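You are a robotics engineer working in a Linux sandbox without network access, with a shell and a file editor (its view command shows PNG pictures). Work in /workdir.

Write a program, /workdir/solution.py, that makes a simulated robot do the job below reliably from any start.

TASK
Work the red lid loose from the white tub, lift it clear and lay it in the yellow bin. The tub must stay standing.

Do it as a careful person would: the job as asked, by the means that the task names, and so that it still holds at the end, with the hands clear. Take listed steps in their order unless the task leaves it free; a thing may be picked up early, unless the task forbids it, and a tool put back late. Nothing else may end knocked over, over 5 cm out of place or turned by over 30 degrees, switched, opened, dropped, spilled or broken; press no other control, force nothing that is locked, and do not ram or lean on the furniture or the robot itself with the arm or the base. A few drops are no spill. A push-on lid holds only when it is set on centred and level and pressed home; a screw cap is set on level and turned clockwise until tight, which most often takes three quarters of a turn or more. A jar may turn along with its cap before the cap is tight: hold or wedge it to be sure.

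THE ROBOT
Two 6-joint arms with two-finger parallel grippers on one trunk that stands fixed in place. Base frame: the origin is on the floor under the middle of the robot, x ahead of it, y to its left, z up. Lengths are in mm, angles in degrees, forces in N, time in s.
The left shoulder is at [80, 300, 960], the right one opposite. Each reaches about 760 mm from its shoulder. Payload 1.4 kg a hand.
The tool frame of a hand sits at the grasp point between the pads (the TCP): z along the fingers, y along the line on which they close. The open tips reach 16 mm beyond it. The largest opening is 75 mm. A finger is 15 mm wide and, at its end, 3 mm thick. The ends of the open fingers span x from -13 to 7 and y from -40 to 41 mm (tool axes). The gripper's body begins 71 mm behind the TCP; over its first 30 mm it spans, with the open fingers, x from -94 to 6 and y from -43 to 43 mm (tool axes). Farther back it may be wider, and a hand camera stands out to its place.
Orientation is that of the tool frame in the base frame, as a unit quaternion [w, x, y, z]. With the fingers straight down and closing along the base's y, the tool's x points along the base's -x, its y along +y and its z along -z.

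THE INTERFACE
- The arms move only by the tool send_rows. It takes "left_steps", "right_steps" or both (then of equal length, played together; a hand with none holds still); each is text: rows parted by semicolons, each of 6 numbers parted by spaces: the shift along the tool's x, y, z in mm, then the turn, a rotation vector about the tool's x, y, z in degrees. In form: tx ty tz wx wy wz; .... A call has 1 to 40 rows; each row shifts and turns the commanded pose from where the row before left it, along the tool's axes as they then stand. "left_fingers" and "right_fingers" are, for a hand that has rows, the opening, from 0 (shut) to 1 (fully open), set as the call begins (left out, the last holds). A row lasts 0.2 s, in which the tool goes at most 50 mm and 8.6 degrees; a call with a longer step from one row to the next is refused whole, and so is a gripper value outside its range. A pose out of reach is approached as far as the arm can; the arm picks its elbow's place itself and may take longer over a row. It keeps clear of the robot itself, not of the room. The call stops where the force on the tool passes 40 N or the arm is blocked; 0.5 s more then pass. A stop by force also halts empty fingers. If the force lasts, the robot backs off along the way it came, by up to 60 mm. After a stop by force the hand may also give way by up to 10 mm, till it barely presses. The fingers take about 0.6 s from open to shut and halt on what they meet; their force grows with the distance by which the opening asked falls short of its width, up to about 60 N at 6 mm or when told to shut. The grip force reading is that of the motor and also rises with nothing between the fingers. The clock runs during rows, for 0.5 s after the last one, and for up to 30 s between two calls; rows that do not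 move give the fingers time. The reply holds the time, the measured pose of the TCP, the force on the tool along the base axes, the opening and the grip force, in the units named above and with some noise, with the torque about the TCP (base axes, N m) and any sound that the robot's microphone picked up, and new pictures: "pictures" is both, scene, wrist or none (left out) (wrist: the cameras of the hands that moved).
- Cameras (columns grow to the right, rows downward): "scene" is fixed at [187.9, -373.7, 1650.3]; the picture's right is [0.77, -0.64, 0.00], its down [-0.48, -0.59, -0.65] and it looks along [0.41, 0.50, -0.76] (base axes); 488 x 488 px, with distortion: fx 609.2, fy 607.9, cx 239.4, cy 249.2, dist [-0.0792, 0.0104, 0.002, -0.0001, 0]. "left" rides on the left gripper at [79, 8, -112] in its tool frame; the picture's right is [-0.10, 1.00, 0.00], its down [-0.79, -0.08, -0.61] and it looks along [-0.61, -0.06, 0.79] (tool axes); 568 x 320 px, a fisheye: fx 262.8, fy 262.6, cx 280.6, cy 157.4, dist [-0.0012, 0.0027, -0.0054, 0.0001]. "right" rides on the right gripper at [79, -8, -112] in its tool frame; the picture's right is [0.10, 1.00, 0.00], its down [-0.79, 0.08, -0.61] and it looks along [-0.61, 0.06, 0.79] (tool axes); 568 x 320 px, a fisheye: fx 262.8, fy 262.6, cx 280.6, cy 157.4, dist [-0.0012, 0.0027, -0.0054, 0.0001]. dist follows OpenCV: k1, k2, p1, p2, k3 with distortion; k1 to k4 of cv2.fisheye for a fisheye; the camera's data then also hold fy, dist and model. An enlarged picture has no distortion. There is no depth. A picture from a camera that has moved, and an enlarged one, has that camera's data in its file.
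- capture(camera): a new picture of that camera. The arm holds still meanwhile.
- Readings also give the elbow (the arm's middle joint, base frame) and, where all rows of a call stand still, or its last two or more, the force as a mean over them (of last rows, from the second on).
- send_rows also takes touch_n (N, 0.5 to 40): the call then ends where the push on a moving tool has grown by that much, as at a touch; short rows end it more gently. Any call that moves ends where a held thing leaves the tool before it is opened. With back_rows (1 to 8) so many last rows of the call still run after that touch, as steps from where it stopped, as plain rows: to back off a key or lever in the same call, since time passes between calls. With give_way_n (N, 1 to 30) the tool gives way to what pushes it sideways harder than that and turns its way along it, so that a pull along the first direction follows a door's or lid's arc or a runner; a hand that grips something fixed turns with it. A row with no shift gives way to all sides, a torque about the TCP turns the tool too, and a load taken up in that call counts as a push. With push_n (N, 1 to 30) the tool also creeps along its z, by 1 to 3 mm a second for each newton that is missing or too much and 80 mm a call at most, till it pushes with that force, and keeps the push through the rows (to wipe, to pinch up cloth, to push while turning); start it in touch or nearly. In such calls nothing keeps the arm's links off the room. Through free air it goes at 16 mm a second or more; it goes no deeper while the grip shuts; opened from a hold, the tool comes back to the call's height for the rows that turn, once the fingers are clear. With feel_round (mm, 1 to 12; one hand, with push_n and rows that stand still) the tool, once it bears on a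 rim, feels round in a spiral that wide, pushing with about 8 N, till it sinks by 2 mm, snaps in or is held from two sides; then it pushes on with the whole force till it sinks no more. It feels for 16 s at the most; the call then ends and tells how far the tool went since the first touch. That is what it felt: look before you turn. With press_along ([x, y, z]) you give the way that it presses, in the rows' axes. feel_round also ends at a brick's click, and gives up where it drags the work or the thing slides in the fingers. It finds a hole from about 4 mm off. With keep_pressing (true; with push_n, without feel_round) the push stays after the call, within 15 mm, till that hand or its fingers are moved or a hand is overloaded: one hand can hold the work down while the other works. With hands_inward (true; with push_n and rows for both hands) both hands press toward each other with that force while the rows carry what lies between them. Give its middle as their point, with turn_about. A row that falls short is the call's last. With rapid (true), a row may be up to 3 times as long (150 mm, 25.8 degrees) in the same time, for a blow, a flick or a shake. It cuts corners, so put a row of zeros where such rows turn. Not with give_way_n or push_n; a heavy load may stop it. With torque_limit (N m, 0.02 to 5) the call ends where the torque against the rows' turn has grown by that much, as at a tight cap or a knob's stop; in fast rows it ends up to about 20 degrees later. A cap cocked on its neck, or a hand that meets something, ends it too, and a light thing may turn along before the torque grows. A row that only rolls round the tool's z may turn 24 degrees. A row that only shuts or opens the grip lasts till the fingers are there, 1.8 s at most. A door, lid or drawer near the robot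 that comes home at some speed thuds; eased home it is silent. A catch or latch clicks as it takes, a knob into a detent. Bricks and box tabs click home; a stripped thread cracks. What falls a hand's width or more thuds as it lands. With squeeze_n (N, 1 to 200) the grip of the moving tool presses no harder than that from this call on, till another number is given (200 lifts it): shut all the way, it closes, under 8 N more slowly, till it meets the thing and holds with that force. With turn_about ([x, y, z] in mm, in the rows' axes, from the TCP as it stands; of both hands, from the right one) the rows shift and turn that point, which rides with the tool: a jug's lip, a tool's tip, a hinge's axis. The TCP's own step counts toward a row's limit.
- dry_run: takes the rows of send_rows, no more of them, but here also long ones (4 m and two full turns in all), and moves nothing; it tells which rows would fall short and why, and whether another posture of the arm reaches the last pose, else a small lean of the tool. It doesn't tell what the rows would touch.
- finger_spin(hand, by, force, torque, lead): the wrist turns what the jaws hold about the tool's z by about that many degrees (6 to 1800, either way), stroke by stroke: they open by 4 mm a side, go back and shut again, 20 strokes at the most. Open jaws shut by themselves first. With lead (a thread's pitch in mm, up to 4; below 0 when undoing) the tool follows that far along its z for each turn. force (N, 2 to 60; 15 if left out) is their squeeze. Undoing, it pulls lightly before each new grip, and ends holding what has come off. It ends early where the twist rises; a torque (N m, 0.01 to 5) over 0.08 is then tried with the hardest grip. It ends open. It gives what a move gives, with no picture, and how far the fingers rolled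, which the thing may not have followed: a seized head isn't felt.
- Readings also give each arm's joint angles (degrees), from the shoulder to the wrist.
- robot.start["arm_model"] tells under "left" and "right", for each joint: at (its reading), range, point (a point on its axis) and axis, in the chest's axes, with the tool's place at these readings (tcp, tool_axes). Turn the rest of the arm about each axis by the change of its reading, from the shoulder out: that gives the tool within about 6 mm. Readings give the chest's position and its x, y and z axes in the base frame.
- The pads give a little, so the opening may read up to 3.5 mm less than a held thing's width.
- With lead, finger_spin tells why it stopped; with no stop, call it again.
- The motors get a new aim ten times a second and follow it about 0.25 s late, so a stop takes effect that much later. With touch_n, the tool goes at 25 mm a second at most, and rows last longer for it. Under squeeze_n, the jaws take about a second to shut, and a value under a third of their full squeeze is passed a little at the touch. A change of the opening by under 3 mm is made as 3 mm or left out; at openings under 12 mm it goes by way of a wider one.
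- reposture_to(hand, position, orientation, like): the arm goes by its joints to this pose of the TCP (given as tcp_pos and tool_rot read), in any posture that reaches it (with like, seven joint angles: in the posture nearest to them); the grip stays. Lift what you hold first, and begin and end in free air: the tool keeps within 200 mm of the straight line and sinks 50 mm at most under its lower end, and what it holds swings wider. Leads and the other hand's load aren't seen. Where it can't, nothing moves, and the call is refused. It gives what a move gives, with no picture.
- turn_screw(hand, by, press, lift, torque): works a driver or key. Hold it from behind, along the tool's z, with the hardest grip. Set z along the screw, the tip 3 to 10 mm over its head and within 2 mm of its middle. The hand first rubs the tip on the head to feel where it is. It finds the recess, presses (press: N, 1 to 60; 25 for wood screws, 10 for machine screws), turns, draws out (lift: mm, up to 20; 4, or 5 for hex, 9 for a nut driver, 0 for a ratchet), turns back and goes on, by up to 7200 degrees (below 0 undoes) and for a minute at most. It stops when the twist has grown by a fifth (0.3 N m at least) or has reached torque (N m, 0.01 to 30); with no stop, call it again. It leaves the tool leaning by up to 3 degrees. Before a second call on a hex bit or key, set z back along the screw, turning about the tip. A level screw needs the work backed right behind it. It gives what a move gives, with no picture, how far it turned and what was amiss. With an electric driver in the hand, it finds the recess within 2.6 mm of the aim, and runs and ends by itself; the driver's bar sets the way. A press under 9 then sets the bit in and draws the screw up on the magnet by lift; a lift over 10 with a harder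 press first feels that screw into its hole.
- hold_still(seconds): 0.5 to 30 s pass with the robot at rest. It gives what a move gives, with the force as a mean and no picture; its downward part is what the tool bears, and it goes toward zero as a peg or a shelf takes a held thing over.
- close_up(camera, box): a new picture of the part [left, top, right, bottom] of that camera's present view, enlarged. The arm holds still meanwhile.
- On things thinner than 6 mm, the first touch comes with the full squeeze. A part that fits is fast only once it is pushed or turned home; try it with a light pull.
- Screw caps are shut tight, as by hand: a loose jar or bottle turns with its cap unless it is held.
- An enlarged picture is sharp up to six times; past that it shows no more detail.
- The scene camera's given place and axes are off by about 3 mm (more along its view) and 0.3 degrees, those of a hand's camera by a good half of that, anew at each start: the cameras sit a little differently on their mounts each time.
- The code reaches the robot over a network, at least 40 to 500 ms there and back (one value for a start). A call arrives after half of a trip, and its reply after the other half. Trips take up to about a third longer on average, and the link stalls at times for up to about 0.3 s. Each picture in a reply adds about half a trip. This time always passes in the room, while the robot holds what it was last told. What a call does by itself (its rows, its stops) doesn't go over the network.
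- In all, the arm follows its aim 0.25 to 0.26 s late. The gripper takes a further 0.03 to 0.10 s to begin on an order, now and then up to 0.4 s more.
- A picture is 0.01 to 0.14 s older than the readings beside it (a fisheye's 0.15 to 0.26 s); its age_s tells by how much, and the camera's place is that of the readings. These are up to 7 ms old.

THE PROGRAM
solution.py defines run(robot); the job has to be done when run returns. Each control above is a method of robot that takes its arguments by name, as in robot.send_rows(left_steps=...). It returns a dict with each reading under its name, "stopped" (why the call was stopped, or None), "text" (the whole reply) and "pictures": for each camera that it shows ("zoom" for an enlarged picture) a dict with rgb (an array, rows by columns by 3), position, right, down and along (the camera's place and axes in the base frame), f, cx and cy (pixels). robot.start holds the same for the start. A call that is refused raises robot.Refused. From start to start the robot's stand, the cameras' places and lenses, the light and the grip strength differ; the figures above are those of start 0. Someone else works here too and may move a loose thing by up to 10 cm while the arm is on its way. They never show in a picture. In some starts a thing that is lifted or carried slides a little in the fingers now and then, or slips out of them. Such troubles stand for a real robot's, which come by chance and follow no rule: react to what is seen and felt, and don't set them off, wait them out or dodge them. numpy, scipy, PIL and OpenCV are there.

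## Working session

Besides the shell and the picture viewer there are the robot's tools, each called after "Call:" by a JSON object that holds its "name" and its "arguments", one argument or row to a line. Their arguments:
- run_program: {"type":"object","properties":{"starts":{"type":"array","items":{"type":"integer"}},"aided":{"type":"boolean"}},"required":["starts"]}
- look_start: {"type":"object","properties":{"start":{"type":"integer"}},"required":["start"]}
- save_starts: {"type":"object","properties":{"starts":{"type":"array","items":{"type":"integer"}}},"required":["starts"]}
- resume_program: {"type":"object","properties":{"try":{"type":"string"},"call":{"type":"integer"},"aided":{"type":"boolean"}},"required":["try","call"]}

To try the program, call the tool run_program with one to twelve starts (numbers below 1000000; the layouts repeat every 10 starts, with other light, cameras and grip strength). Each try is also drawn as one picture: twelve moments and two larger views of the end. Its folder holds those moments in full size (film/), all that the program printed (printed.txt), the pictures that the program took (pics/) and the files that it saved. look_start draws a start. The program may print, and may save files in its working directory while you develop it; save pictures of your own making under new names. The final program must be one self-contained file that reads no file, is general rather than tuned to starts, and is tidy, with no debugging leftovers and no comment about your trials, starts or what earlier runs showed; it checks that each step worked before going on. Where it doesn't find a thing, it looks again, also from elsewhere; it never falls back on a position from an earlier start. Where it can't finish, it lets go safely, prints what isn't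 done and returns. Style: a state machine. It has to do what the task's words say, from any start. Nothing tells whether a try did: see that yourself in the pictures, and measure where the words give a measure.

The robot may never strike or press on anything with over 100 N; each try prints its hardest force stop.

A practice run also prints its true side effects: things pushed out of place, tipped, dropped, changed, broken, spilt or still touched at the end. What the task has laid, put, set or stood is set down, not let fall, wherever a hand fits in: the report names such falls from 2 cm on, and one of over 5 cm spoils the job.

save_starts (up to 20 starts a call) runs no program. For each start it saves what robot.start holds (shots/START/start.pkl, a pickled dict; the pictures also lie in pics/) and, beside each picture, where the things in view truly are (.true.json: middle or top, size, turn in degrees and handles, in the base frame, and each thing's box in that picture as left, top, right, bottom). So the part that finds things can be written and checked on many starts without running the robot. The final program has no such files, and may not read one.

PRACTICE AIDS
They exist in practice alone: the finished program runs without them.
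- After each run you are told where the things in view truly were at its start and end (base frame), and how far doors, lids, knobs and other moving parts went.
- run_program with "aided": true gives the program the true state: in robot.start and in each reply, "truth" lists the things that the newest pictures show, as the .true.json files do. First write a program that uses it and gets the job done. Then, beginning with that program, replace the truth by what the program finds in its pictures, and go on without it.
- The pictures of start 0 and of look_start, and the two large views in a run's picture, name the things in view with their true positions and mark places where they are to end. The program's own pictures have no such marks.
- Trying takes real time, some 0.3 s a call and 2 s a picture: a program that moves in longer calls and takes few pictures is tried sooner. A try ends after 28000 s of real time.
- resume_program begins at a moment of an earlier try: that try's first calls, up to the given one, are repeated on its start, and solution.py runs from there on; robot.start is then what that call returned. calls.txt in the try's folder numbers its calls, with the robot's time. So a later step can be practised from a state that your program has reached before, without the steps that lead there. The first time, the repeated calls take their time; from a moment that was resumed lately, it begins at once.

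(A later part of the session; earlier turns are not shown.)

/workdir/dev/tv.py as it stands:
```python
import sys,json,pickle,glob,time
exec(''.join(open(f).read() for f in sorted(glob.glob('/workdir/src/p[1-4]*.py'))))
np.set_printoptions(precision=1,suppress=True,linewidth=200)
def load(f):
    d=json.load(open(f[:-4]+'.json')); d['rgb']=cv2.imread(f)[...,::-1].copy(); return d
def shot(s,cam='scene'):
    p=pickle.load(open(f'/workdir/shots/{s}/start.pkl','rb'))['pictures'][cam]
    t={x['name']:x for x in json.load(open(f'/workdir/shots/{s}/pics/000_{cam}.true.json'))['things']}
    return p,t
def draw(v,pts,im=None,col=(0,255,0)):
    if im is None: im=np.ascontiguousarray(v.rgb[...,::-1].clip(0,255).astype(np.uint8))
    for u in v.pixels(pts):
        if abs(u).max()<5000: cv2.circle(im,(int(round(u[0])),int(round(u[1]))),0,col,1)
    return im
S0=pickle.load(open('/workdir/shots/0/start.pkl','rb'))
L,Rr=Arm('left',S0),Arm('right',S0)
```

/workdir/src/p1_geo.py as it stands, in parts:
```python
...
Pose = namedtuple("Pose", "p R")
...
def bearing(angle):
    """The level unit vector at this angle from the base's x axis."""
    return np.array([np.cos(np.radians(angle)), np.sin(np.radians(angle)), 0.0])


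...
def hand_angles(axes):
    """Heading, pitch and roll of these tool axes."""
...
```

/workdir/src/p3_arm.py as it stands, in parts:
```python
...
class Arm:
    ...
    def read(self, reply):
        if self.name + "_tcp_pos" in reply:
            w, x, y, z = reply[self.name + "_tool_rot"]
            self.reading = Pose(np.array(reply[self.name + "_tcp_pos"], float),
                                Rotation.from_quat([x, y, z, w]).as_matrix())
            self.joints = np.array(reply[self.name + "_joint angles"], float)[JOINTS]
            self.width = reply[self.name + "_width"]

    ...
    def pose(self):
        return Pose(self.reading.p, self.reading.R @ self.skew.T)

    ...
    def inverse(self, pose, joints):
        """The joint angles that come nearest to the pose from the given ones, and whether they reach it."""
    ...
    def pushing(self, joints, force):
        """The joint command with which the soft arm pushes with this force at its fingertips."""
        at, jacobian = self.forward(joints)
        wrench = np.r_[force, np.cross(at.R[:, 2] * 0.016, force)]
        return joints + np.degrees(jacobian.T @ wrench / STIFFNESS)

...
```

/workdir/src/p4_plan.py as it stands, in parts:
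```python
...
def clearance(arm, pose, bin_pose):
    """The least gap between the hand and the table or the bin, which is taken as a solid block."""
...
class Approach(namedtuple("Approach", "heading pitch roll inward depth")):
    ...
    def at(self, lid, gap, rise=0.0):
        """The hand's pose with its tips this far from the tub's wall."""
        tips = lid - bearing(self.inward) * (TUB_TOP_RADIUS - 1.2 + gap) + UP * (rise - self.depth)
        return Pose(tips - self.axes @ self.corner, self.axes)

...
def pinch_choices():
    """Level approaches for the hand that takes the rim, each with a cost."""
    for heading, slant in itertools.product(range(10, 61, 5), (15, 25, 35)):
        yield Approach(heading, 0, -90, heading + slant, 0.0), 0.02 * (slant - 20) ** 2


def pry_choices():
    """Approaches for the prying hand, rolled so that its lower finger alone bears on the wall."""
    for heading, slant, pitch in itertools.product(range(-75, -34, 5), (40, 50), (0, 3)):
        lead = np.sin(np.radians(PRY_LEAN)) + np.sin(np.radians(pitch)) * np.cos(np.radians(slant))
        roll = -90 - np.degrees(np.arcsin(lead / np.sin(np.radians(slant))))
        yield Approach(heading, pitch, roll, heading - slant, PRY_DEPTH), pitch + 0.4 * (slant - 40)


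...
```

View /workdir/view/v.png

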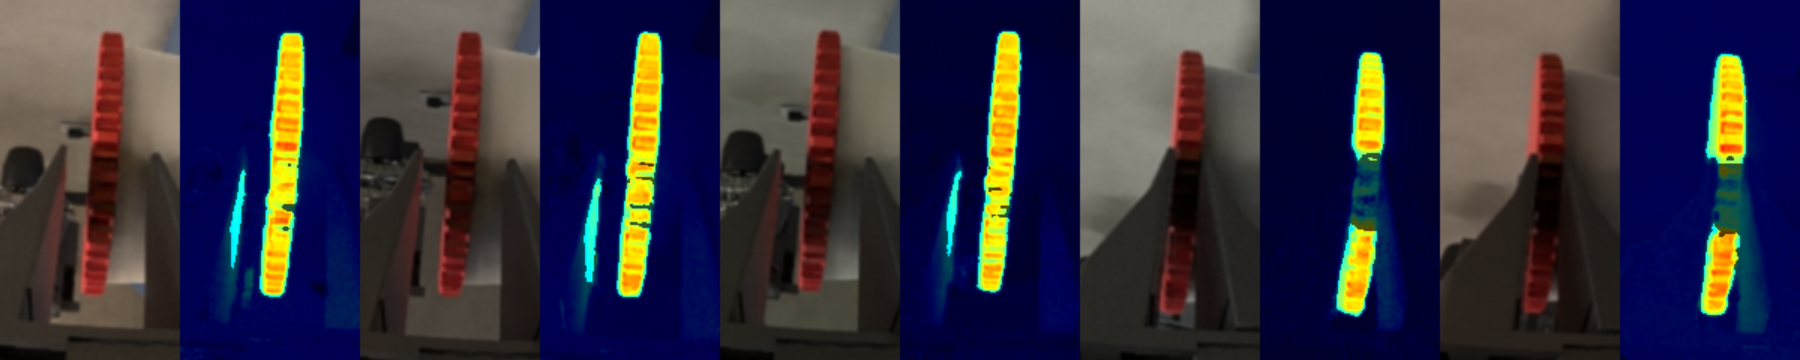

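Call:
{"name": "run_program", "arguments": {
  "starts": [2,5,8],
  "aided": true
}}

```text
start 2: the program ran to its end; ended at 55 s after 55 calls; force stops 0; side effects: stock tub is still touched; stock tub/cap is still touched; picture: runs/022_start2/film.png
truly, at the start (base frame, mm): stock tub middle [650.0, 50.0, 850.0], turned 90.0 degrees; dispatch bin middle [690.0, -220.0, 840.0], turned 90.0 degrees; cut lining piece middle [709.0, 361.0, 800.0], its own corners [[855.0, 214.0, 800.0], [836.0, 514.0, 800.0], [573.0, 504.0, 800.0], [591.0, 204.0, 800.0]], 100% lying open; stock tub lid middle [650.0, 50.0, 898.0], turned 90.0 degrees; top thread cupboard drawer middle [671.0, 300.0, 630.0], slid to 0.0 (shut 0.0, open 308.0)
truly, at the end (base frame, mm): stock tub middle [645.0, 63.0, 852.0], turned 91.0 degrees; stock tub lid middle [644.0, 62.0, 900.0], turned 91.0 degrees; dispatch bin middle [690.0, -220.0, 840.0], turned 90.0 degrees; cut lining piece middle [709.0, 361.0, 800.0], its own corners [[855.0, 214.0, 800.0], [836.0, 514.0, 800.0], [573.0, 504.0, 800.0], [591.0, 204.0, 800.0]], 100% lying open; top thread cupboard drawer middle [671.0, 300.0, 630.0], slid to 0.0 (shut 0.0, open 308.0)
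truly, parts that move: top thread cupboard drawer slides from 0 (shut) to 308 (open) mm: 0 at the start, 0 to 0 on the way, 0 at the end

start 5: the program ran to its end; ended at 80 s after 68 calls; force stops 0; side effects: none; picture: runs/022_start5/film.png
truly, at the start (base frame, mm): stock tub middle [650.0, 150.0, 850.0], turned 90.0 degrees; stock tub lid middle [650.0, 150.0, 898.0], turned 90.0 degrees; dispatch bin middle [690.0, -120.0, 840.0], turned 90.0 degrees; cut lining piece middle [709.0, 461.0, 800.0], its own corners [[855.0, 314.0, 800.0], [836.0, 614.0, 800.0], [573.0, 604.0, 800.0], [591.0, 304.0, 800.0]], 100% lying open; top thread cupboard drawer middle [671.0, 400.0, 630.0], slid to 0.0 (shut 0.0, open 308.0); impulse sealer cord middle [748.0, -502.0, 895.0]; impulse sealer middle [480.0, -730.0, 925.0], turned 90.0 degrees
truly, at the end (base frame, mm): stock tub middle [648.0, 157.0, 850.0], turned 90.0 degrees; dispatch bin middle [690.0, -120.0, 840.0], turned 90.0 degrees; stock tub lid middle [718.0, -113.0, 809.0], turned 38.0 degrees; cut lining piece middle [709.0, 461.0, 800.0], its own corners [[855.0, 314.0, 800.0], [836.0, 614.0, 800.0], [573.0, 604.0, 800.0], [591.0, 304.0, 800.0]], 100% lying open; top thread cupboard drawer middle [671.0, 400.0, 630.0], slid to 0.0 (shut 0.0, open 308.0); impulse sealer cord middle [748.0, -502.0, 895.0]; impulse sealer plug middle [938.0, -470.0, 1020.0], turned -90.0 degrees
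truly, parts that move: top thread cupboard drawer slides from 0 (shut) to 308 (open) mm: 0 at the start, 0 to 0 on the way, 0 at the end; right thread cupboard door turns from 0 (shut) to 108 (open) degrees: 0 at the start, 0 to 0 on the way, 0 at the end

start 8: the program ran to its end; ended at 74 s after 61 calls; force stops 0; side effects: none; picture: runs/022_start8/film.png
truly, at the start (base frame, mm): stock tub middle [600.0, 100.0, 850.0], turned 90.0 degrees; dispatch bin middle [640.0, -170.0, 840.0], turned 90.0 degrees; stock tub lid middle [600.0, 100.0, 898.0], turned 90.0 degrees; cut lining piece middle [659.0, 411.0, 800.0], its own corners [[805.0, 264.0, 800.0], [786.0, 564.0, 800.0], [523.0, 554.0, 800.0], [541.0, 254.0, 800.0]], 100% lying open; top thread cupboard drawer middle [621.0, 350.0, 630.0], slid to 0.0 (shut 0.0, open 308.0); impulse sealer cord middle [698.0, -552.0, 895.0]
truly, at the end (base frame, mm): stock tub middle [597.0, 100.0, 850.0], turned 92.0 degrees; dispatch bin middle [640.0, -170.0, 840.0], turned 90.0 degrees; stock tub lid middle [665.0, -169.0, 809.0], turned 45.0 degrees; cut lining piece middle [659.0, 411.0, 800.0], its own corners [[805.0, 264.0, 800.0], [786.0, 564.0, 800.0], [523.0, 554.0, 800.0], [541.0, 254.0, 800.0]], 100% lying open; top thread cupboard drawer middle [621.0, 350.0, 630.0], slid to 0.0 (shut 0.0, open 308.0); impulse sealer cord middle [698.0, -552.0, 895.0]; impulse sealer plug middle [888.0, -520.0, 1020.0], turned -90.0 degrees
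truly, parts that move: top thread cupboard drawer slides from 0 (shut) to 308 (open) mm: 0 at the start, 0 to 0 on the way, 0 at the end; right thread cupboard door turns from 0 (shut) to 108 (open) degrees: 0 at the start, 0 to 0 on the way, 0 at the end
```

```bash
cd /workdir; cat > dev/jl.py <<'EOF'
import json,sys,numpy as np
np.set_printoptions(precision=2,suppress=True,linewidth=200,formatter={'float':lambda x:f'{x:5.2f}'})
for l in open(sys.argv[1]+'/joints.jsonl'):
    d=json.loads(l)
    if d['arm']==sys.argv[2] and d['who'][0] in('creep','move') and int(sys.argv[3])<=d['n']<=int(sys.argv[4]):
        print(d['n'],d['who'][0][:5],'q',np.array(d['q']).round().astype(int)[1:3],'dq',np.array(d['dq']).clip(-9.9,9.9),'lag',np.array(d['lag']))
EOF
python3 dev/jl.py runs/022_start2 left 1 48; python3 dev/jl.py runs/022_start5 left 20 40; tail -22 runs/022_start2/printed.txt | cut -c1-160 | grep -v "^ *$"
```

```text
1 move q [-12 104] dq [ 9.90 -9.90  9.90 -1.70 -3.00 -5.70] lag [ 0.08 -0.10 -0.46 -0.05 -0.20 -0.26]
3 move q [ 21 101] dq [-9.90  9.90 -3.30 -9.90 -9.90  9.90] lag [-0.08  0.47  0.07 -1.21 -0.14  0.43]
4 move q [48 96] dq [-1.80  9.90 -5.10 -9.90 -9.90  9.90] lag [-0.00  0.41 -0.49  0.59 -0.32 -0.30]
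7 move q [49 94] dq [ 0.30  0.60 -1.30  1.90  0.30  0.20] lag [ 0.23  0.61 -0.53  0.26 -0.08 -0.04]
25 move q [49 94] dq [-0.30  0.00  0.20  0.10 -0.20 -0.10] lag [-0.10 -0.25  0.72 -0.24 -0.25  0.06]
28 creep q [54 87] dq [ 0.30  5.60 -7.30  0.00  0.10  3.50] lag [ 0.11  1.11 -0.80 -0.36 -0.23  0.71]
29 creep q [64 75] dq [ 0.50  9.30 -9.90  0.00  0.00  5.50] lag [ 0.20  0.55 -0.33  0.43  0.21  0.08]
30 creep q [71 64] dq [ 0.40  7.00 -9.90  3.40  0.40  2.90] lag [ 0.27  1.19 -0.95 -0.28  0.41  0.80]
31 creep q [82 46] dq [ 0.50  9.90 -9.90  3.50  0.70  5.70] lag [ 0.29  0.87 -0.93  0.64  0.20 -0.05]
32 creep q [96 19] dq [ 0.40  9.90 -9.90  9.90  0.40  3.20] lag [ 0.22  1.23 -1.16  1.06  0.08  0.12]
33 creep q [97 19] dq [ 0.00  0.60  0.00  1.00 -0.10 -0.10] lag [ 0.14  0.93 -1.29  0.58  0.02  0.12]
34 creep q [97 18] dq [ 0.00  0.10 -1.60  0.30  0.00  0.00] lag [ 0.07 -0.23  1.99 -1.30  0.03  0.38]
35 creep q [98 16] dq [ 0.00  1.30 -1.60  0.50  0.00  0.20] lag [ 0.06 -1.18  3.50 -1.73  0.06  0.18]
36 creep q [98 16] dq [ 0.00 -0.30  0.40  0.00  0.10  0.00] lag [ 0.04 -2.28  5.78 -3.20  0.16  0.30]
37 creep q [98 15] dq [-0.10  0.50 -1.10  0.50  0.00  0.10] lag [ 0.08 -3.34  7.90 -4.09  0.21  0.13]
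39 creep q [96 24] dq [ 0.30 -2.70  8.80 -4.10  0.30  0.00] lag [ 0.22 -1.32  0.15 -0.47  0.23  0.15]
40 creep q [93 25] dq [ 0.60 -2.50  1.00 -1.40  0.50  0.30] lag [ 0.22 -0.52 -1.04  0.72  0.13 -0.24]
41 creep q [93 27] dq [ 0.50 -0.60  1.50 -0.40  0.40 -0.10] lag [ 0.20 -1.39  0.77 -0.09  0.05 -0.39]
42 creep q [92 28] dq [ 0.40 -1.10  1.80 -0.50  0.20 -0.30] lag [ 0.26 -2.02  2.56 -1.41  0.12 -0.09]
43 creep q [90 34] dq [ 0.40 -2.10  5.10 -2.30  0.50  0.10] lag [ 0.36 -1.16  0.47 -1.09  0.11  0.22]
44 creep q [90 32] dq [ 0.10  0.10 -1.50  0.40 -0.10  0.10] lag [ 0.37 -0.43 -0.07 -1.02  0.04  0.27]
45 creep q [90 32] dq [ 0.00  0.00 -0.10 -0.70  0.10  0.10] lag [ 0.40  0.06 -0.08 -0.59  0.07  0.26]
46 creep q [90 31] dq [ 0.00  0.40 -0.70  0.00  0.00  0.30] lag [ 0.36  0.22  0.45  0.01 -0.06 -0.04]
47 creep q [90 31] dq [ 0.00  0.00  0.10  0.50  0.00 -0.10] lag [ 0.34  0.37  1.04 -0.21 -0.16 -0.07]
48 creep q [90 32] dq [ 0.00  0.40  0.80  0.20  0.20  0.00] lag [ 0.29  0.03  0.78 -0.32 -0.44 -0.25]
24 move q [ 46 100] dq [-0.50 -0.10  0.00  0.10 -0.50 -0.10] lag [-0.18  0.13 -0.12  0.74 -0.59 -0.49]
27 creep q [53 94] dq [ 0.30  6.50 -6.50 -2.10 -0.20  6.20] lag [-0.18  0.61 -0.75  0.59 -0.20 -0.16]
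28 creep q [60 85] dq [ 0.00  7.00 -8.90 -0.50  0.30  6.00] lag [ 0.12  0.96 -0.61  0.14 -0.01  0.19]
29 creep q [68 76] dq [ 0.50  7.70 -9.00 -0.80  0.60  6.70] lag [ 0.12  1.06 -0.88  0.00 -0.07  0.25]
30 creep q [76 64] dq [ 0.20  7.90 -9.90  1.10  0.00  5.60] lag [ 0.21  1.22 -0.95  0.28  0.02  0.74]
32 creep q [76 64] dq [ 0.40  0.10  0.20 -0.60  0.40  0.90] lag [ 0.25  0.71  0.14 -0.18  0.13  0.20]
33 creep q [76 67] dq [ 0.40  0.00  2.40 -1.00  0.30 -0.50] lag [ 0.32 -0.45  0.18  0.13  0.44 -0.20]
34 creep q [74 68] dq [ 0.50 -1.30  1.40  0.10  0.80 -0.70] lag [ 0.30 -0.78  0.05 -0.17  0.17 -0.01]
35 creep q [74 69] dq [ 0.50 -0.60  1.20 -0.40  0.40  0.10] lag [ 0.22 -0.89  0.09 -1.04  0.03  0.40]
36 creep q [73 70] dq [ 0.30 -0.60  1.10 -1.60  0.30  0.40] lag [ 0.27 -0.76  0.02 -1.14  0.06  0.47]
[46] 43s creep<pry_loose l p[689.2 117.4 891.2] a[ -64.9   -0.6 -102.2] e[2.1 4.  5.1] F[0.8 0.6 1.8] w0.0 g39
[47] 44s creep<pry_loose l p[689.3 117.4 889.7] a[ -64.9   -0.2 -102.7] e[3.3 3.7 9.9] F[-1.6  0.2  1.4] w0.0 g39
[48] 45s creep<pry_loose l p[688.2 117.3 879.6] a[ -64.8    0.3 -103.9] e[3.4 3.4 4.6] F[ 2.7 -0.1 -0.6] w0.0 g39
[49] 47s brace<pry_loose l p[687.3 115.6 879.7] a[ -64.8    0.1 -103.5] e[17.1 25.  -2.7] F[ 0.1  4.5 -0.1] w0.0 g39
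[49] 47s brace<pry_loose r p[599.4  -9.1 905.9] a[ 25.4  -0.7 -89.8] e[  6.9 -20.8   4.5] F[-0.1 -3.5  0.7] w10.0 g54
      T  tub [651  56 851] t1 y90 lid [651  55 899] t1 y90
[50] 51s brace<pry_loose l p[688.7 110.  886. ] a[ -64.8   -0.2 -102.5] e[69.1 79.1 -2.7] F[11.3 12.9 -2.6] w0.0 g39
[50] 51s brace<pry_loose r p[593.2   2.6 905.7] a[ 28.3  -0.9 -89.7] e[ 29.4 -70.2  17.2] F[ -8.7 -14.    2.8] w10.0 g54
      T  tub [644  65 851] t1 y92 lid [643  65 899] t1 y92
[51] 53s grip<pry_loose l p[696.8 111.5 887.5] a[ -62.3    0.1 -102.5] e[77.2 80.6 -1.2] F[-0.1  0.5 -1.1] w8.1 g0
     STOP stopped in row 2 (left hand): the arm was blocked (hand on something outside); the commanded pose is now the measured one
      T  tub [646  62 854] t2 y91 lid [644  61 902] t2 y91
TROUBLE a move ended early (stopped in row 2 (left hand): the arm was blocked (hand on something outside); the commanded pose is now the measured one)
[52] hold_still {'seconds': 1} _run_code<_run_module_as_main
      T  tub [645  63 852] t2 y91 lid [644  62 900] t2 y91
[53] capture {'camera': 'scene'} _run_code<_run_module_as_main
[54] capture {'camera': 'left'} _run_code<_run_module_as_main
[55] capture {'camera': 'right'} _run_code<_run_module_as_main
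```

```bash
cd /workdir; cat > dev/t7.py <<'EOF'
exec(open('/workdir/dev/tv.py').read())
def ik(arm,pose):
    h,p,r=hand_angles(pose.R)
    return arm.inverse(pose,np.array([0,60,80,p-60,90+arm.side*h,-arm.side*r],float))
for T in[(600,100),(650,50),(650,150),(700,100)]:
    lid=np.array([*T,897.5]); B=Pose(np.array([T[0]+40,T[1]-270,800.]),np.eye(3))
    print(T)
    for arm,opts in ((L,[a for a,c in pry_choices() if a.pitch==0 and a.inward==a.heading-40 and a.heading%10==0]),(Rr,[a for a,c in pinch_choices() if a.inward==a.heading+25 and a.heading%10==0 and a.heading>20])):
        for a in opts:
            q,ok=ik(arm,a.at(lid,0))
            print('  ',arm.name,a.heading,a.inward,ok,q.round().astype(int),'clear',round(min(clearance(arm,a.at(lid,g),B) for g in(20,-5))),'dq',arm.pushing(q,bearing(a.inward)*20)-q)
EOF
python3 dev/t7.py
```

```text
(600, 100)
   left -70 -110 True [ -5  76  67 -53  15 106] clear 14 dq [ 8.3  0.5  0.9 -0.6 -9.7 -0.9]
   left -60 -100 True [ -5  68  85 -63  25 106] clear 14 dq [ 8.2  0.3  0.7 -0.4 -9.7 -0.9]
   left -50 -90 True [ -4  63  99 -72  36 106] clear 14 dq [ 7.8  0.1  0.2 -0.1 -9.7 -0.9]
   left -40 -80 True [ -2  59 111 -80  48 106] clear 14 dq [ 7.2 -0.2 -0.4  0.2 -9.7 -0.9]
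   right 30 55 True [ 42  54 109 -73 102 -90] clear 16 dq [  3.1  -0.9  -3.   -0.  -13.4   0. ]
   right 40 65 True [ 36  54 110 -74  86 -90] clear 10 dq [  4.6  -0.8  -2.8  -0.  -13.4   0. ]
   right 50 75 True [ 31  54 109 -73  71 -90] clear 10 dq [  6.   -0.6  -2.2  -0.  -13.4   0. ]
   right 60 85 True [ 26  56 104 -70  56 -90] clear -13 dq [  7.3  -0.5  -1.5  -0.  -13.4   0. ]
(650, 50)
   left -70 -110 True [  0  91  33 -34  20 106] clear 14 dq [ 9.2  0.4  0.4 -0.5 -9.7 -0.9]
   left -60 -100 True [  1  77  64 -51  31 106] clear 14 dq [ 9.   0.2  0.3 -0.2 -9.7 -0.9]
   left -50 -90 True [  2  69  82 -62  42 106] clear 14 dq [ 8.5 -0.  -0.1  0.  -9.7 -0.9]
   left -40 -80 True [  4  64  96 -70  54 106] clear 14 dq [ 7.8 -0.3 -0.7  0.3 -9.7 -0.9]
   right 30 55 True [ 33  55 106 -71  93 -90] clear 16 dq [  4.1  -0.8  -2.8  -0.  -13.4   0. ]
   right 40 65 True [ 27  55 106 -71  77 -90] clear 10 dq [  5.6  -0.7  -2.4  -0.  -13.4   0. ]
   right 50 75 True [ 22  57 102 -69  62 -90] clear 10 dq [  6.9  -0.5  -1.8  -0.  -13.4   0. ]
   right 60 85 True [ 18  60  95 -64  48 -90] clear -13 dq [  8.   -0.4  -1.1  -0.  -13.4   0. ]
(650, 150)
   left -70 -110 False [ -9 100  14 -24  11 105] clear 14 dq [ 8.7  0.6  0.2 -0.6 -9.8 -0.9]
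   left -60 -100 True [-10  79  60 -49  20 106] clear 14 dq [ 8.8  0.4  0.6 -0.5 -9.7 -0.9]
   left -50 -90 True [ -9  70  80 -60  31 106] clear 14 dq [ 8.5  0.2  0.4 -0.2 -9.7 -0.9]
   left -40 -80 True [ -8  64  95 -69  42 106] clear 14 dq [ 8.  -0.  -0.1  0.  -9.7 -0.9]
   right 30 55 True [ 42  64  85 -59 102 -90] clear 16 dq [  3.3  -0.9  -2.5  -0.  -13.4   0. ]
   right 40 65 True [ 38  63  88 -60  88 -90] clear 10 dq [  5.   -0.8  -2.3  -0.  -13.4   0. ]
   right 50 75 True [ 33  64  86 -59  73 -90] clear 10 dq [  6.5  -0.7  -1.9  -0.  -13.4   0. ]
   right 60 85 True [ 29  66  80 -56  59 -90] clear -13 dq [  7.9  -0.5  -1.3  -0.  -13.4   0. ]
(700, 100)
   left -70 -110 False [ -4 105   3 -15  18 104] clear 14 dq [  9.2   0.4   0.1  -0.3 -10.4  -0.9]
   left -60 -100 False [ -4 100  14 -24  26 105] clear 14 dq [ 9.6  0.3  0.1 -0.3 -9.8 -0.9]
   left -50 -90 True [ -3  79  59 -48  37 106] clear 14 dq [ 9.2  0.1  0.1 -0.1 -9.7 -0.9]
   left -40 -80 True [ -2  71  78 -59  48 106] clear 14 dq [ 8.6 -0.2 -0.3  0.2 -9.7 -0.9]
   right 30 55 True [ 34  65  82 -57  94 -90] clear 16 dq [  4.3  -0.8  -2.3  -0.  -13.4   0. ]
   right 40 65 True [ 30  65  82 -57  80 -90] clear 10 dq [  5.9  -0.7  -2.   -0.  -13.4   0. ]
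   right 50 75 True [ 25  67  78 -55  65 -90] clear 10 dq [  7.4  -0.6  -1.5  -0.  -13.4   0. ]
   right 60 85 True [ 21  71  70 -50  51 -90] clear -13 dq [  8.7  -0.4  -1.   -0.  -13.4   0. ]
```

```bash
cd /workdir; cat > dev/js.py <<'EOF'
import json,sys,numpy as np
for run in sys.argv[1:]:
  D=[json.loads(l) for l in open(run+'/joints.jsonl')]
  for arm in('left','right'):
    d=[x for x in D if x['arm']==arm and x['who'][0]=='creep' and x['q'][2]>45]
    dq=np.array([x['dq'] for x in d]); lag=np.array([x['lag'] for x in d]); o=''
    for j in range(6):
        for s in(1,-1):
            m=(s*dq[:,j]>0.25)
            o+=f" {np.median(lag[m,j]):5.2f}±{lag[m,j].std():.2f}" if m.sum()>1 else '      -    '
        o+=' |'
    print(run[-7:],arm[0],o)
EOF
python3 dev/js.py runs/022_start*; python3 dev/jl.py runs/022_start8 right 5 70;  python3 dev/jl.py runs/022_start8 left 20 45
```

```text
_start2 l   0.24±0.07      -     |  0.99±0.25      -     |      -     -0.86±0.25 |  0.18±0.46      -     |  0.30±0.11      -     |  0.40±0.38      -     |
_start2 r   0.05±0.02 -0.02±0.08 |  0.77±0.09      -     |      -     -0.71±0.12 |  0.83±0.22 -0.64±0.40 |  0.01±0.13  0.06±0.15 |      -          -     |
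_start5 l   0.25±0.16      -     |  1.01±0.22 -0.78±0.06 |  0.07±0.06 -0.82±0.13 |      -      0.00±0.60 |  0.06±0.16      -     |  0.23±0.27 -0.10±0.09 |
_start5 r   0.11±0.13 -0.31±0.11 |  0.68±0.15 -1.27±0.12 |  0.50±0.22 -0.63±0.17 |  0.26±0.30 -0.79±0.31 |  0.00±0.10 -0.50±0.26 |  0.30±0.17 -0.35±0.01 |
_start8 l   0.18±0.07      -     |  0.79±0.16 -0.91±0.08 |  0.32±0.02 -0.70±0.15 |      -     -0.19±0.47 |  0.27±0.14      -     |  0.25±0.32      -     |
_start8 r   0.14±0.06 -0.30±0.09 |  0.63±0.14 -1.04±0.08 |  0.49±0.10 -0.44±0.12 |  0.41±0.29 -1.02±0.16 |  0.17±0.18 -0.32±0.11 |  0.09±0.04      -     |
7 move q [ 35 127] dq [-1.80  2.10 -0.30 -2.90 -1.90  6.20] lag [-0.34  0.64 -0.49 -0.52 -0.59  0.28]
9 creep q [ 43 122] dq [-1.00  8.00 -5.50 -4.60 -1.40  0.90] lag [-0.30  0.70 -0.29 -0.93 -0.32  0.13]
10 creep q [ 51 116] dq [-0.90  7.90 -5.70 -4.60 -0.70  0.80] lag [-0.35  0.91 -0.58 -0.75 -0.55  0.05]
12 creep q [ 52 115] dq [ 0.20  0.50 -1.30  0.10  0.10  0.00] lag [-0.11  0.82 -0.53  0.16 -0.28  0.09]
13 creep q [ 52 113] dq [ 0.50  0.60 -1.40  1.10  0.40  0.10] lag [ 0.14  0.75 -0.36  0.50  0.06 -0.03]
14 creep q [ 53 112] dq [ 0.80  0.50 -1.20  1.30  0.70  0.00] lag [ 0.11  0.54 -0.34  0.53  0.17 -0.20]
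15 creep q [ 53 111] dq [ 0.30  0.30 -1.10  0.60  0.30 -0.10] lag [ 0.25  0.63 -0.56  0.79  0.48 -0.31]
41 creep q [ 50 112] dq [ 0.00 -2.20  0.20  2.40  0.00  0.00] lag [ 0.05 -0.89  0.18  0.32  0.03 -0.19]
42 creep q [ 48 112] dq [ 0.00 -2.50  0.50  2.00  0.00  0.00] lag [ 0.03 -1.08  0.51 -0.15 -0.08 -0.25]
43 creep q [ 45 113] dq [ 0.00 -2.70  0.70  1.40  0.00 -0.20] lag [ 0.02 -1.04  0.37  0.23 -0.11 -0.07]
45 move q [ 42 113] dq [ 0.00 -3.40  0.00  4.10  0.00  0.00] lag [ 0.04 -0.97  0.24 -0.05  0.01  0.05]
46 move q [28 86] dq [-9.90 -9.90 -9.90  9.90  9.90  9.90] lag [-0.15  0.22 -0.53  0.35  0.45  0.16]
48 creep q [28 89] dq [-0.20  0.00  3.40 -3.60  0.00  0.00] lag [-0.18  0.39  0.68 -0.95  0.28 -0.03]
49 creep q [29 95] dq [-0.40  0.90  5.50 -6.30  0.00 -0.40] lag [-0.15  0.46  0.55 -0.99 -0.11 -0.05]
50 creep q [30 96] dq [ 0.00  0.90  1.10 -1.90  0.00  0.00] lag [-0.11  0.45  0.60 -1.05 -0.14 -0.04]
51 creep q [30 97] dq [ 0.00  0.80  1.30 -2.10  0.00  0.00] lag [-0.09  0.54  0.52 -1.09 -0.27 -0.04]
52 creep q [32 98] dq [ 0.00  1.00  1.10 -2.30  0.00  0.00] lag [-0.07  0.59  0.38 -0.85 -0.40 -0.15]
53 creep q [32 99] dq [ 0.00  0.90  0.90 -1.50 -0.50  0.00] lag [-0.12  0.65  0.41 -1.16 -0.31 -0.23]
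54 creep q [ 33 100] dq [ 0.00  1.00  0.80 -2.10  0.00  0.00] lag [-0.12  0.84  0.44 -1.37 -0.12 -0.24]
55 creep q [ 35 101] dq [ 0.00  1.60  0.80 -2.30  0.00  0.00] lag [-0.08  0.62  0.47 -1.11 -0.09 -0.25]
60 move q [42 82] dq [ 0.40 -4.30  2.60  2.10  0.10  0.30] lag [ 0.07 -1.31  0.70  0.00 -0.03  0.14]
61 move q [34 71] dq [ 0.20 -8.30 -9.90  9.90  0.00  0.20] lag [ 0.32 -0.84 -0.27  0.16  0.31  0.37]
22 creep q [ 49 104] dq [ 0.00  7.00 -5.10 -6.30 -0.20  7.60] lag [ 0.15  0.43 -0.66  0.58  0.02 -0.14]
23 creep q [56 96] dq [ 0.20  6.40 -7.50 -0.90  0.10  6.40] lag [ 0.36  0.83 -0.88  0.01  0.31  0.17]
24 creep q [63 88] dq [ 0.50  7.50 -8.40 -2.60  0.60  6.80] lag [ 0.18  0.80 -0.73 -0.19  0.01  0.74]
25 creep q [70 79] dq [ 0.10  7.20 -9.10 -2.10  0.10  8.00] lag [ 0.19  0.79 -0.47  0.42 -0.08  0.32]
27 creep q [70 79] dq [ 0.50  0.00  0.30 -0.30  0.10  0.20] lag [ 0.13  0.48  0.34 -0.29  0.26  0.22]
28 creep q [70 81] dq [ 0.40  0.00  1.90 -0.40  0.70 -0.50] lag [ 0.14 -0.26  0.30 -0.91  0.27  0.34]
29 creep q [70 82] dq [ 0.30 -0.30  1.00 -1.40  0.30  0.20] lag [ 0.18 -0.99  0.30 -0.68  0.29  0.30]
30 creep q [68 83] dq [ 0.40 -1.40  1.10 -0.30  0.40  0.00] lag [ 0.30 -0.84  0.32 -0.63  0.44  0.04]
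31 creep q [68 84] dq [ 0.60 -0.10  1.00 -0.80  0.70  0.00] lag [ 0.29 -0.92  0.35 -0.06  0.24 -0.44]
39 move q [69 82] dq [-1.90  0.50 -2.60  2.10 -1.90 -0.30] lag [-0.22  1.00 -0.49  0.13 -0.13  0.16]
40 move q [ 41 113] dq [-2.00 -9.90  9.90  9.90 -2.00 -9.90] lag [-0.21 -0.98  0.30  1.30 -0.03 -0.85]
```

```bash
cd /workdir; ls; ls dev runs | head -100; cat dev/build.sh; cat dev/q.py; cat dev/tail.py
```

```text
__pycache__
dev
pics
runs
shots
solution.py
src
start0
view
dev:
build.sh
col.py
e1.py
e2.py
e3.py
e4.py
e5.py
e6.py
geo.py
jl.py
js.py
kin.py
lib.py
mont.py
q.py
stiff.py
t1.py
t2.py
t3.py
t4.py
t5.py
t6.py
t7.py
tail.py
tv.py
x1.py
x2.py
x2_base.py

runs:
002_start0
003_start0
004_start0
005_start0
006_start0
007_start0
008_start0
010_start0
011_start0
012_start0
013_start0
014_start0
015_start0
016_start0
017_start0
018_start0
019_start0
020_start1
021_start10
021_start11
021_start12
021_start13
021_start2
021_start3
021_start4
021_start5
021_start6
021_start7
021_start8
021_start9
022_start2
022_start5
022_start8
#!/bin/bash
cd /workdir
if [ "$1" = final ]; then cat src/p[1-9]*.py > solution.py; else cat src/p[1-9]*.py dev/tail.py "$@" > solution.py; fi
python3 -m py_compile solution.py && wc -l solution.py
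QUIET=()
_run2=run
def run(robot):
    try: _run2(robot)
    except Trouble as e:
        print('TROUBLE',e)
        r=JOB.rig.robot
        r.hold_still(seconds=1)
        for c in('scene','left','right'): r.capture(camera=c)
    print('\n'*3+' '*3000)


# ======== DEV ONLY ========
import pickle,inspect,json
np.set_printoptions(precision=1,suppress=True,linewidth=200)
QUIET=()
class Spy:
    def __init__(s,r):
        s.r=r; s.start=dict(r.start); s.Refused=r.Refused; s.n=0; s.truth={}; s.last={}
        if 'arm_model' not in s.start:
            z=pickle.load(open('/workdir/shots/0/start.pkl','rb'))
            for k in('arm_model','chest position','chest axes'): s.start.setdefault(k,z[k])
        s.tr(r.start)
    def tr(s,rep):
        tr=rep.get('truth')
        if not tr: return
        for t in (tr['things'] if isinstance(tr,dict) else tr): s.truth[t['name']]=t
        o=''
        for k in('stock tub','stock tub lid','dispatch bin'):
            t=s.truth.get(k)
            if t:
                x=f" {k[-3:]} {np.array(t['centre'],int)} t{t.get('tilt')} y{t.get('yaw'):.0f}"
                if x!=s.last.get(k): o+=x
                s.last[k]=x
        if o: print('      T',o)
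    def __getattr__(s,name):
        def call(**kw):
            rep=getattr(s.r,name)(**kw); s.n+=1
            who=[f.function for f in inspect.stack()[1:6] if f.function not in('send','call','run','_run','<module>')][:2]
            if name=='send_rows':
                for a in JOB.rig.arms:
                    if a.name+'_steps' in kw:
                        q0=a.joints; p0=a.reading; a.read(rep); J=a.forward(a.joints)[1]
                        tw=lambda A,B: np.degrees(np.linalg.solve(J,np.r_[(A.p-B.p)/1000,np.radians(turn_vector(A.R@B.R.T))]))
                        open('joints.jsonl','a').write(json.dumps(dict(n=s.n,arm=a.name,who=who,q=a.joints.tolist(),dq=(a.joints-q0).tolist(),lag=tw(a.command,a.reading).tolist(),e=(a.reading.p-a.command.p).tolist()))+'\n')
                for a in JOB.rig.arms:
                    h=a.name
                    if h+'_steps' in kw and who[0] not in QUIET:
                        a.read(rep)
                        print(f"[{s.n}] {rep['t']:.0f}s {'<'.join(who)} {h[0]} p{a.pose.p} a{hand_angles(a.pose.R)} e{a.reading.p-a.command.p} F{np.array(rep[h+'_force'])} w{a.width} g{rep[h+'_gripper_force']:.0f}")
            else: print(f"[{s.n}] {name} {kw} {'<'.join(who)}")
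            if rep.get('stopped'): print('     STOP',rep['stopped'])
            for l in rep['text'].split('\n'):
                if l.startswith('heard') or 'reach' in l or 'left the' in l or 'slip' in l: print('     |',l[:300])
            if who[0] not in QUIET: s.tr(rep)
            return rep
        return call
def _wrap(name):
    f=globals()[name]
    def g(*a,**k):
        r=f(*a,**k)
        print('        ',name,'None' if r is None else f"{r.p} rot{turn_vector(r.R)} cost {r.cost:.1f} mis {r.misfit:.2f} seen {r.seen:.2f}")
        return r
    globals()[name]=g
for _n in('find_lid','track_lid','find_bin'): _wrap(_n)
_plan=Job.plan
def _p(s):
    _plan(s); print('   PLAN',np.array(s.pinch),np.array(s.pry),'skew',turn_vector(s.right.skew),turn_vector(s.left.skew))
Job.plan=_p
_init=Job.__init__
def _i(s,r):
    global JOB
    JOB=s; _init(s,r)
Job.__init__=_i
_run=run
def run(robot):
    _run(Spy(robot))
```

```bash
cd /workdir; cat src/p1_geo.py src/p2_see.py
```

```text
"""Pries the red lid off the white tub and lays it in the yellow bin.

One hand pinches the lid's rim.  The other presses its lower fingertip against
the far side of the tub and opens, so that its upper finger levers the rim up.
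Lengths are in mm, angles in degrees, forces in N.
"""
import itertools
from collections import namedtuple

import cv2
import numpy as np
from scipy.optimize import least_squares
from scipy.spatial.transform import Rotation

LID_RADIUS, LID_THICKNESS = 71.0, 10.3
TUB_TOP_RADIUS, TUB_FOOT_RADIUS, TUB_HEIGHT = 64.5, 57.0, 100.0
LID_HEIGHT = 97.5                    # of the seated lid's middle above the table
BIN_LENGTH, BIN_WIDTH, BIN_HEIGHT, BIN_FLOOR = 250.0, 190.0, 80.0, 3.5
FULL_OPENING = 75.0
UP = np.array([0.0, 0.0, 1.0])


# ---------------------------------------------------------------- geometry

Pose = namedtuple("Pose", "p R")


def norm(v):
    return float(np.linalg.norm(v))


def unit(v):
    return v / np.linalg.norm(v, axis=-1, keepdims=True)


def bearing(angle):
    """The level unit vector at this angle from the base's x axis."""
    return np.array([np.cos(np.radians(angle)), np.sin(np.radians(angle)), 0.0])


def turn(vector):
    """The rotation matrix of a rotation vector in degrees."""
    return Rotation.from_rotvec(vector, degrees=True).as_matrix()


def turn_vector(matrix):
    return Rotation.from_matrix(matrix).as_rotvec(degrees=True)


def hand_axes(heading, pitch, roll):
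    """Tool axes for fingers that point along a heading, pitched downward."""
    z = bearing(heading) * np.cos(np.radians(pitch)) - UP * np.sin(np.radians(pitch))
    y = bearing(heading + 90)
    return np.column_stack([np.cross(y, z), y, z]) @ turn([0, 0, roll])


def hand_angles(axes):
    """Heading, pitch and roll of these tool axes."""
    z = axes[:, 2]
    pitch = np.degrees(np.arcsin(np.clip(-z[2], -1, 1)))
    heading = np.degrees(np.arctan2(z[1], z[0])) if pitch < 85 else 0.0
    rest = hand_axes(heading, pitch, 0).T @ axes
    return np.array([heading, pitch, np.degrees(np.arctan2(rest[1, 0], rest[0, 0]))])


def ring(radius, height, count=72):
    angles = np.linspace(0, 2 * np.pi, count, endpoint=False)
    return np.column_stack([radius * np.cos(angles), radius * np.sin(angles), np.full(count, height)])


def rounded_ring(length, width, radius, height):
    points = ring(radius, height, 32) @ turn([0, 0, 5.625]).T
    points[:, :2] += np.sign(points[:, :2]) * (np.array([length, width]) / 2 - radius)
    return points


# ------------------------------------------------------------------ vision

# A thing's coloured area takes in the hull of its core and stays within that of its whole.
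Shape = namedtuple("Shape", "core whole")
Fit = namedtuple("Fit", "p R cost misfit seen")

LID_EDGES = np.vstack([ring(LID_RADIUS, -LID_THICKNESS / 2), ring(LID_RADIUS, LID_THICKNESS / 2)])
BIN_RIM = np.vstack([rounded_ring(BIN_LENGTH, BIN_WIDTH, 21, BIN_HEIGHT - drop) for drop in (0, 3)])
LID_SHAPE = Shape(LID_EDGES, LID_EDGES)
BIN_SHAPE = Shape(BIN_RIM, np.vstack([BIN_RIM, rounded_ring(BIN_LENGTH - 20, BIN_WIDTH - 20, 14, 0)]))


class View:
    """A picture with its camera model and its red and yellow areas."""

    def __init__(self, picture):
        self.position = np.array(picture["position"], float)
        axes = np.array([picture["right"], picture["down"], picture["along"]], float)
        self.axes = Rotation.from_matrix(axes).as_matrix()
        self.f = float(picture["f"])
        self.matrix = np.array([[self.f, 0, picture["cx"]],
                                [0, picture.get("fy", self.f), picture["cy"]], [0, 0, 1]])
        self.fisheye = picture.get("model") == "fisheye"
        self.dist = np.array(picture.get("dist", np.zeros(5)), float)
        self.rgb = cv2.GaussianBlur(np.asarray(picture["rgb"], np.float32), (0, 0), 0.7)
        self.height, self.width = self.rgb.shape[:2]
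        r, g, b = np.moveaxis(self.rgb, 2, 0)
        low = np.minimum(r, g)
        self.red = (r - np.maximum(g, b) > 0.33 * r + 4) & (g - b < 0.25 * (r - b)) & (r > 28)
        self.yellow = (low - b > 0.5 * low + 4) & (g - b > 0.45 * (r - b)) & (r > 0.95 * g) & (r > 35)

    def turn_about(self, point, rotation):
        self.position = point + rotation @ (self.position - point)
        self.axes = self.axes @ rotation.T

    def rays(self, pixels):
        pixels = np.asarray(pixels, float).reshape(-1, 1, 2)
        flat = (cv2.fisheye if self.fisheye else cv2).undistortPoints(pixels, self.matrix, self.dist)
        return unit(np.column_stack([flat.reshape(-1, 2), np.ones(len(pixels))])) @ self.axes

    def pixels(self, points):
        local = (np.reshape(points, (-1, 3)) - self.position) @ self.axes.T
        local[:, 2] = np.maximum(local[:, 2], 1e-3)
        project = (cv2.fisheye if self.fisheye else cv2).projectPoints
        return project(local[None], np.zeros(3), np.zeros(3), self.matrix, self.dist)[0].reshape(-1, 2)

    def shows(self, pixels, margin=3):
        inside = np.all((pixels >= margin) & (pixels < [self.width - margin, self.height - margin]), axis=1)
        if self.fisheye:
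            inside &= np.linalg.norm(pixels - self.matrix[:2, 2], axis=1) < self.width / 2 - 12
        return inside

    def area_of(self, points):
        """The mask of the picture that the hull of these points takes up."""
        mask = np.zeros((self.height, self.width), np.uint8)
        corners = np.clip(self.pixels(points), -1e4, 1e4).round().astype(np.int32)
        cv2.fillConvexPoly(mask, cv2.convexHull(corners), 1)
        return mask > 0


def patches(mask, least=60):
    """The separate things in a colour mask, largest first; close pieces count as one."""
    clean = cv2.morphologyEx(mask.astype(np.uint8), cv2.MORPH_OPEN, np.ones((3, 3), np.uint8))
    count, labels, stats, _ = cv2.connectedComponentsWithStats(clean)
    areas = np.r_[0, stats[1:, cv2.CC_STAT_AREA]]
    clean = ((areas >= max(least, 0.03 * areas.max()))[labels]).astype(np.uint8)
    reach = 2 * int(0.15 * np.sqrt(areas.max())) + 1
    count, labels = cv2.connectedComponents(cv2.dilate(clean, np.ones((reach, reach), np.uint8)))
    found = [(labels == k) & (clean > 0) for k in range(1, count)]
    return sorted(found, key=np.count_nonzero, reverse=True)[:3]


def hull_distances(points, corners):
    """How far the points lie outside the convex hull of the corners (below 0: inside)."""
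    hull = corners[cv2.convexHull(corners.astype(np.float32), returnPoints=False)[:, 0]]
    sides = np.roll(hull, -1, axis=0) - hull
    normals = unit(np.column_stack([sides[:, 1], -sides[:, 0]]))
    return np.max(points @ normals.T - np.sum(hull * normals, axis=1), axis=1)


def hull_area(points):
    return max(1.0, cv2.contourArea(cv2.convexHull(points.astype(np.float32))))


class Outline:
    """The outer edge of a patch, in a plane that faces the camera."""

    def __init__(self, view, patch):
        self.view = view
        contours, _ = cv2.findContours(patch.astype(np.uint8), cv2.RETR_EXTERNAL, cv2.CHAIN_APPROX_NONE)
        pixels = np.vstack(contours).reshape(-1, 2)
        rays = view.rays(pixels)
        self.middle = unit(rays.mean(axis=0))
        across = unit(np.cross(view.axes[1], self.middle))
        self.basis = np.array([across, np.cross(self.middle, across), self.middle])
        edge = self.flatten(rays)
        self.area = hull_area(edge)
        self.span = float(np.max(np.linalg.norm(edge - edge.mean(axis=0), axis=1))) / view.f
        edge = edge[(hull_distances(edge, edge) > -2.5) & view.shows(pixels)]
        self.edge = edge[::max(1, len(edge) // 150)]

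    def flatten(self, directions):
        local = directions @ self.basis.T
        return self.view.f * local[:, :2] / np.maximum(local[:, 2:], 0.2 * np.linalg.norm(local, axis=1)[:, None])

    def image_of(self, points, pose):
        return self.flatten(pose.p + points @ pose.R.T - self.view.position)

    def errors(self, shape, pose):
        """By how many pixels each edge point lies outside the whole or inside the core."""
        whole, core = (hull_distances(self.edge, self.image_of(points, pose)) + 0.5
                       for points in (shape.whole, shape.core))
        return np.maximum(whole, 0) + np.minimum(core, 0)

    def fit(self, shape, guess, shift_spread, turn_spread):
        """The pose near the guess in which the shape has this outline.

        Parts of the outline may belong to something in front, so edge points
        inside the shape count for less than those outside it.
        """
        spread = np.r_[shift_spread, turn_spread].astype(float)
        weight = np.sqrt(40 / len(self.edge))

        def placed(x):
            return Pose(guess.p + x[:3] * spread[:3], turn(x[3:] * spread[3:]) @ guess.R)

        def residuals(x, scale):
            e = self.errors(shape, placed(x)) / scale
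            cost = np.where(e < 0, np.log1p(e ** 2), 2 * (np.sqrt(1 + e ** 2) - 1))
            return np.r_[weight * np.sign(e) * np.sqrt(cost), x]

        x = np.zeros(6)
        for scale in (4.0, 1.0):
            result = least_squares(residuals, x, args=(scale,), xtol=1e-4, ftol=1e-4, max_nfev=40)
            x = result.x
        pose = placed(x)
        return Fit(*pose, result.cost, float(np.percentile(np.abs(self.errors(shape, pose)), 35)),
                   self.area / hull_area(self.image_of(shape.whole, pose)))


def best_fit(view, mask, shape, guesses_for, least_seen):
    """The best believable fit of the shape to a patch of the mask; None if there is none, or two alike."""
    fits = []
    for patch in patches(mask):
        outline = Outline(view, patch)
        if len(outline.edge) >= 25:
            fits += [outline.fit(shape, *guess) for guess in guesses_for(outline)]
    fits = sorted((fit for fit in fits if fit.misfit < 1.0 and least_seen < fit.seen < 1.1), key=lambda fit: fit.cost)
    if not fits or any(norm(fit.p - fits[0].p) > 20 and fit.cost < 1.3 * fits[0].cost + 2 for fit in fits):
        return None
    return fits[0]


def find_lid(view, tilt_spread=1.0):
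    """The lid, wherever it is in the picture."""
    def guesses(outline):
        middle = view.position + outline.middle * LID_RADIUS / outline.span
        return [(Pose(middle, np.eye(3)), [80] * 3, [tilt_spread, tilt_spread, 0])]
    return best_fit(view, view.red, LID_SHAPE, guesses, 0.55)


def track_lid(view, expected, shift_spread, tilt_spread):
    """The lid, near where it is expected."""
    guess = (expected, [shift_spread] * 3, [tilt_spread, tilt_spread, 0])
    return best_fit(view, view.red, LID_SHAPE, lambda outline: [guess], 0.12)


def find_bin(view, table, tilt_spread=0.0):
    """The bin, standing on a table of this height, with its length pointing away from the robot."""
    def guesses(outline):
        middle = view.position + outline.middle * (table + 50 - view.position[2]) / min(outline.middle[2], -0.1)
        spreads = [100, 100, 2], [tilt_spread, tilt_spread, 60]
        return [(Pose(middle - UP * 50, turn([0, 0, yaw])), *spreads) for yaw in (0, 45, -45, 90)]
    fit = best_fit(view, view.yellow, BIN_SHAPE, guesses, 0.35)
    return fit._replace(R=fit.R @ turn([0, 0, 180])) if fit and fit.R[0, 0] < 0 else fit
```

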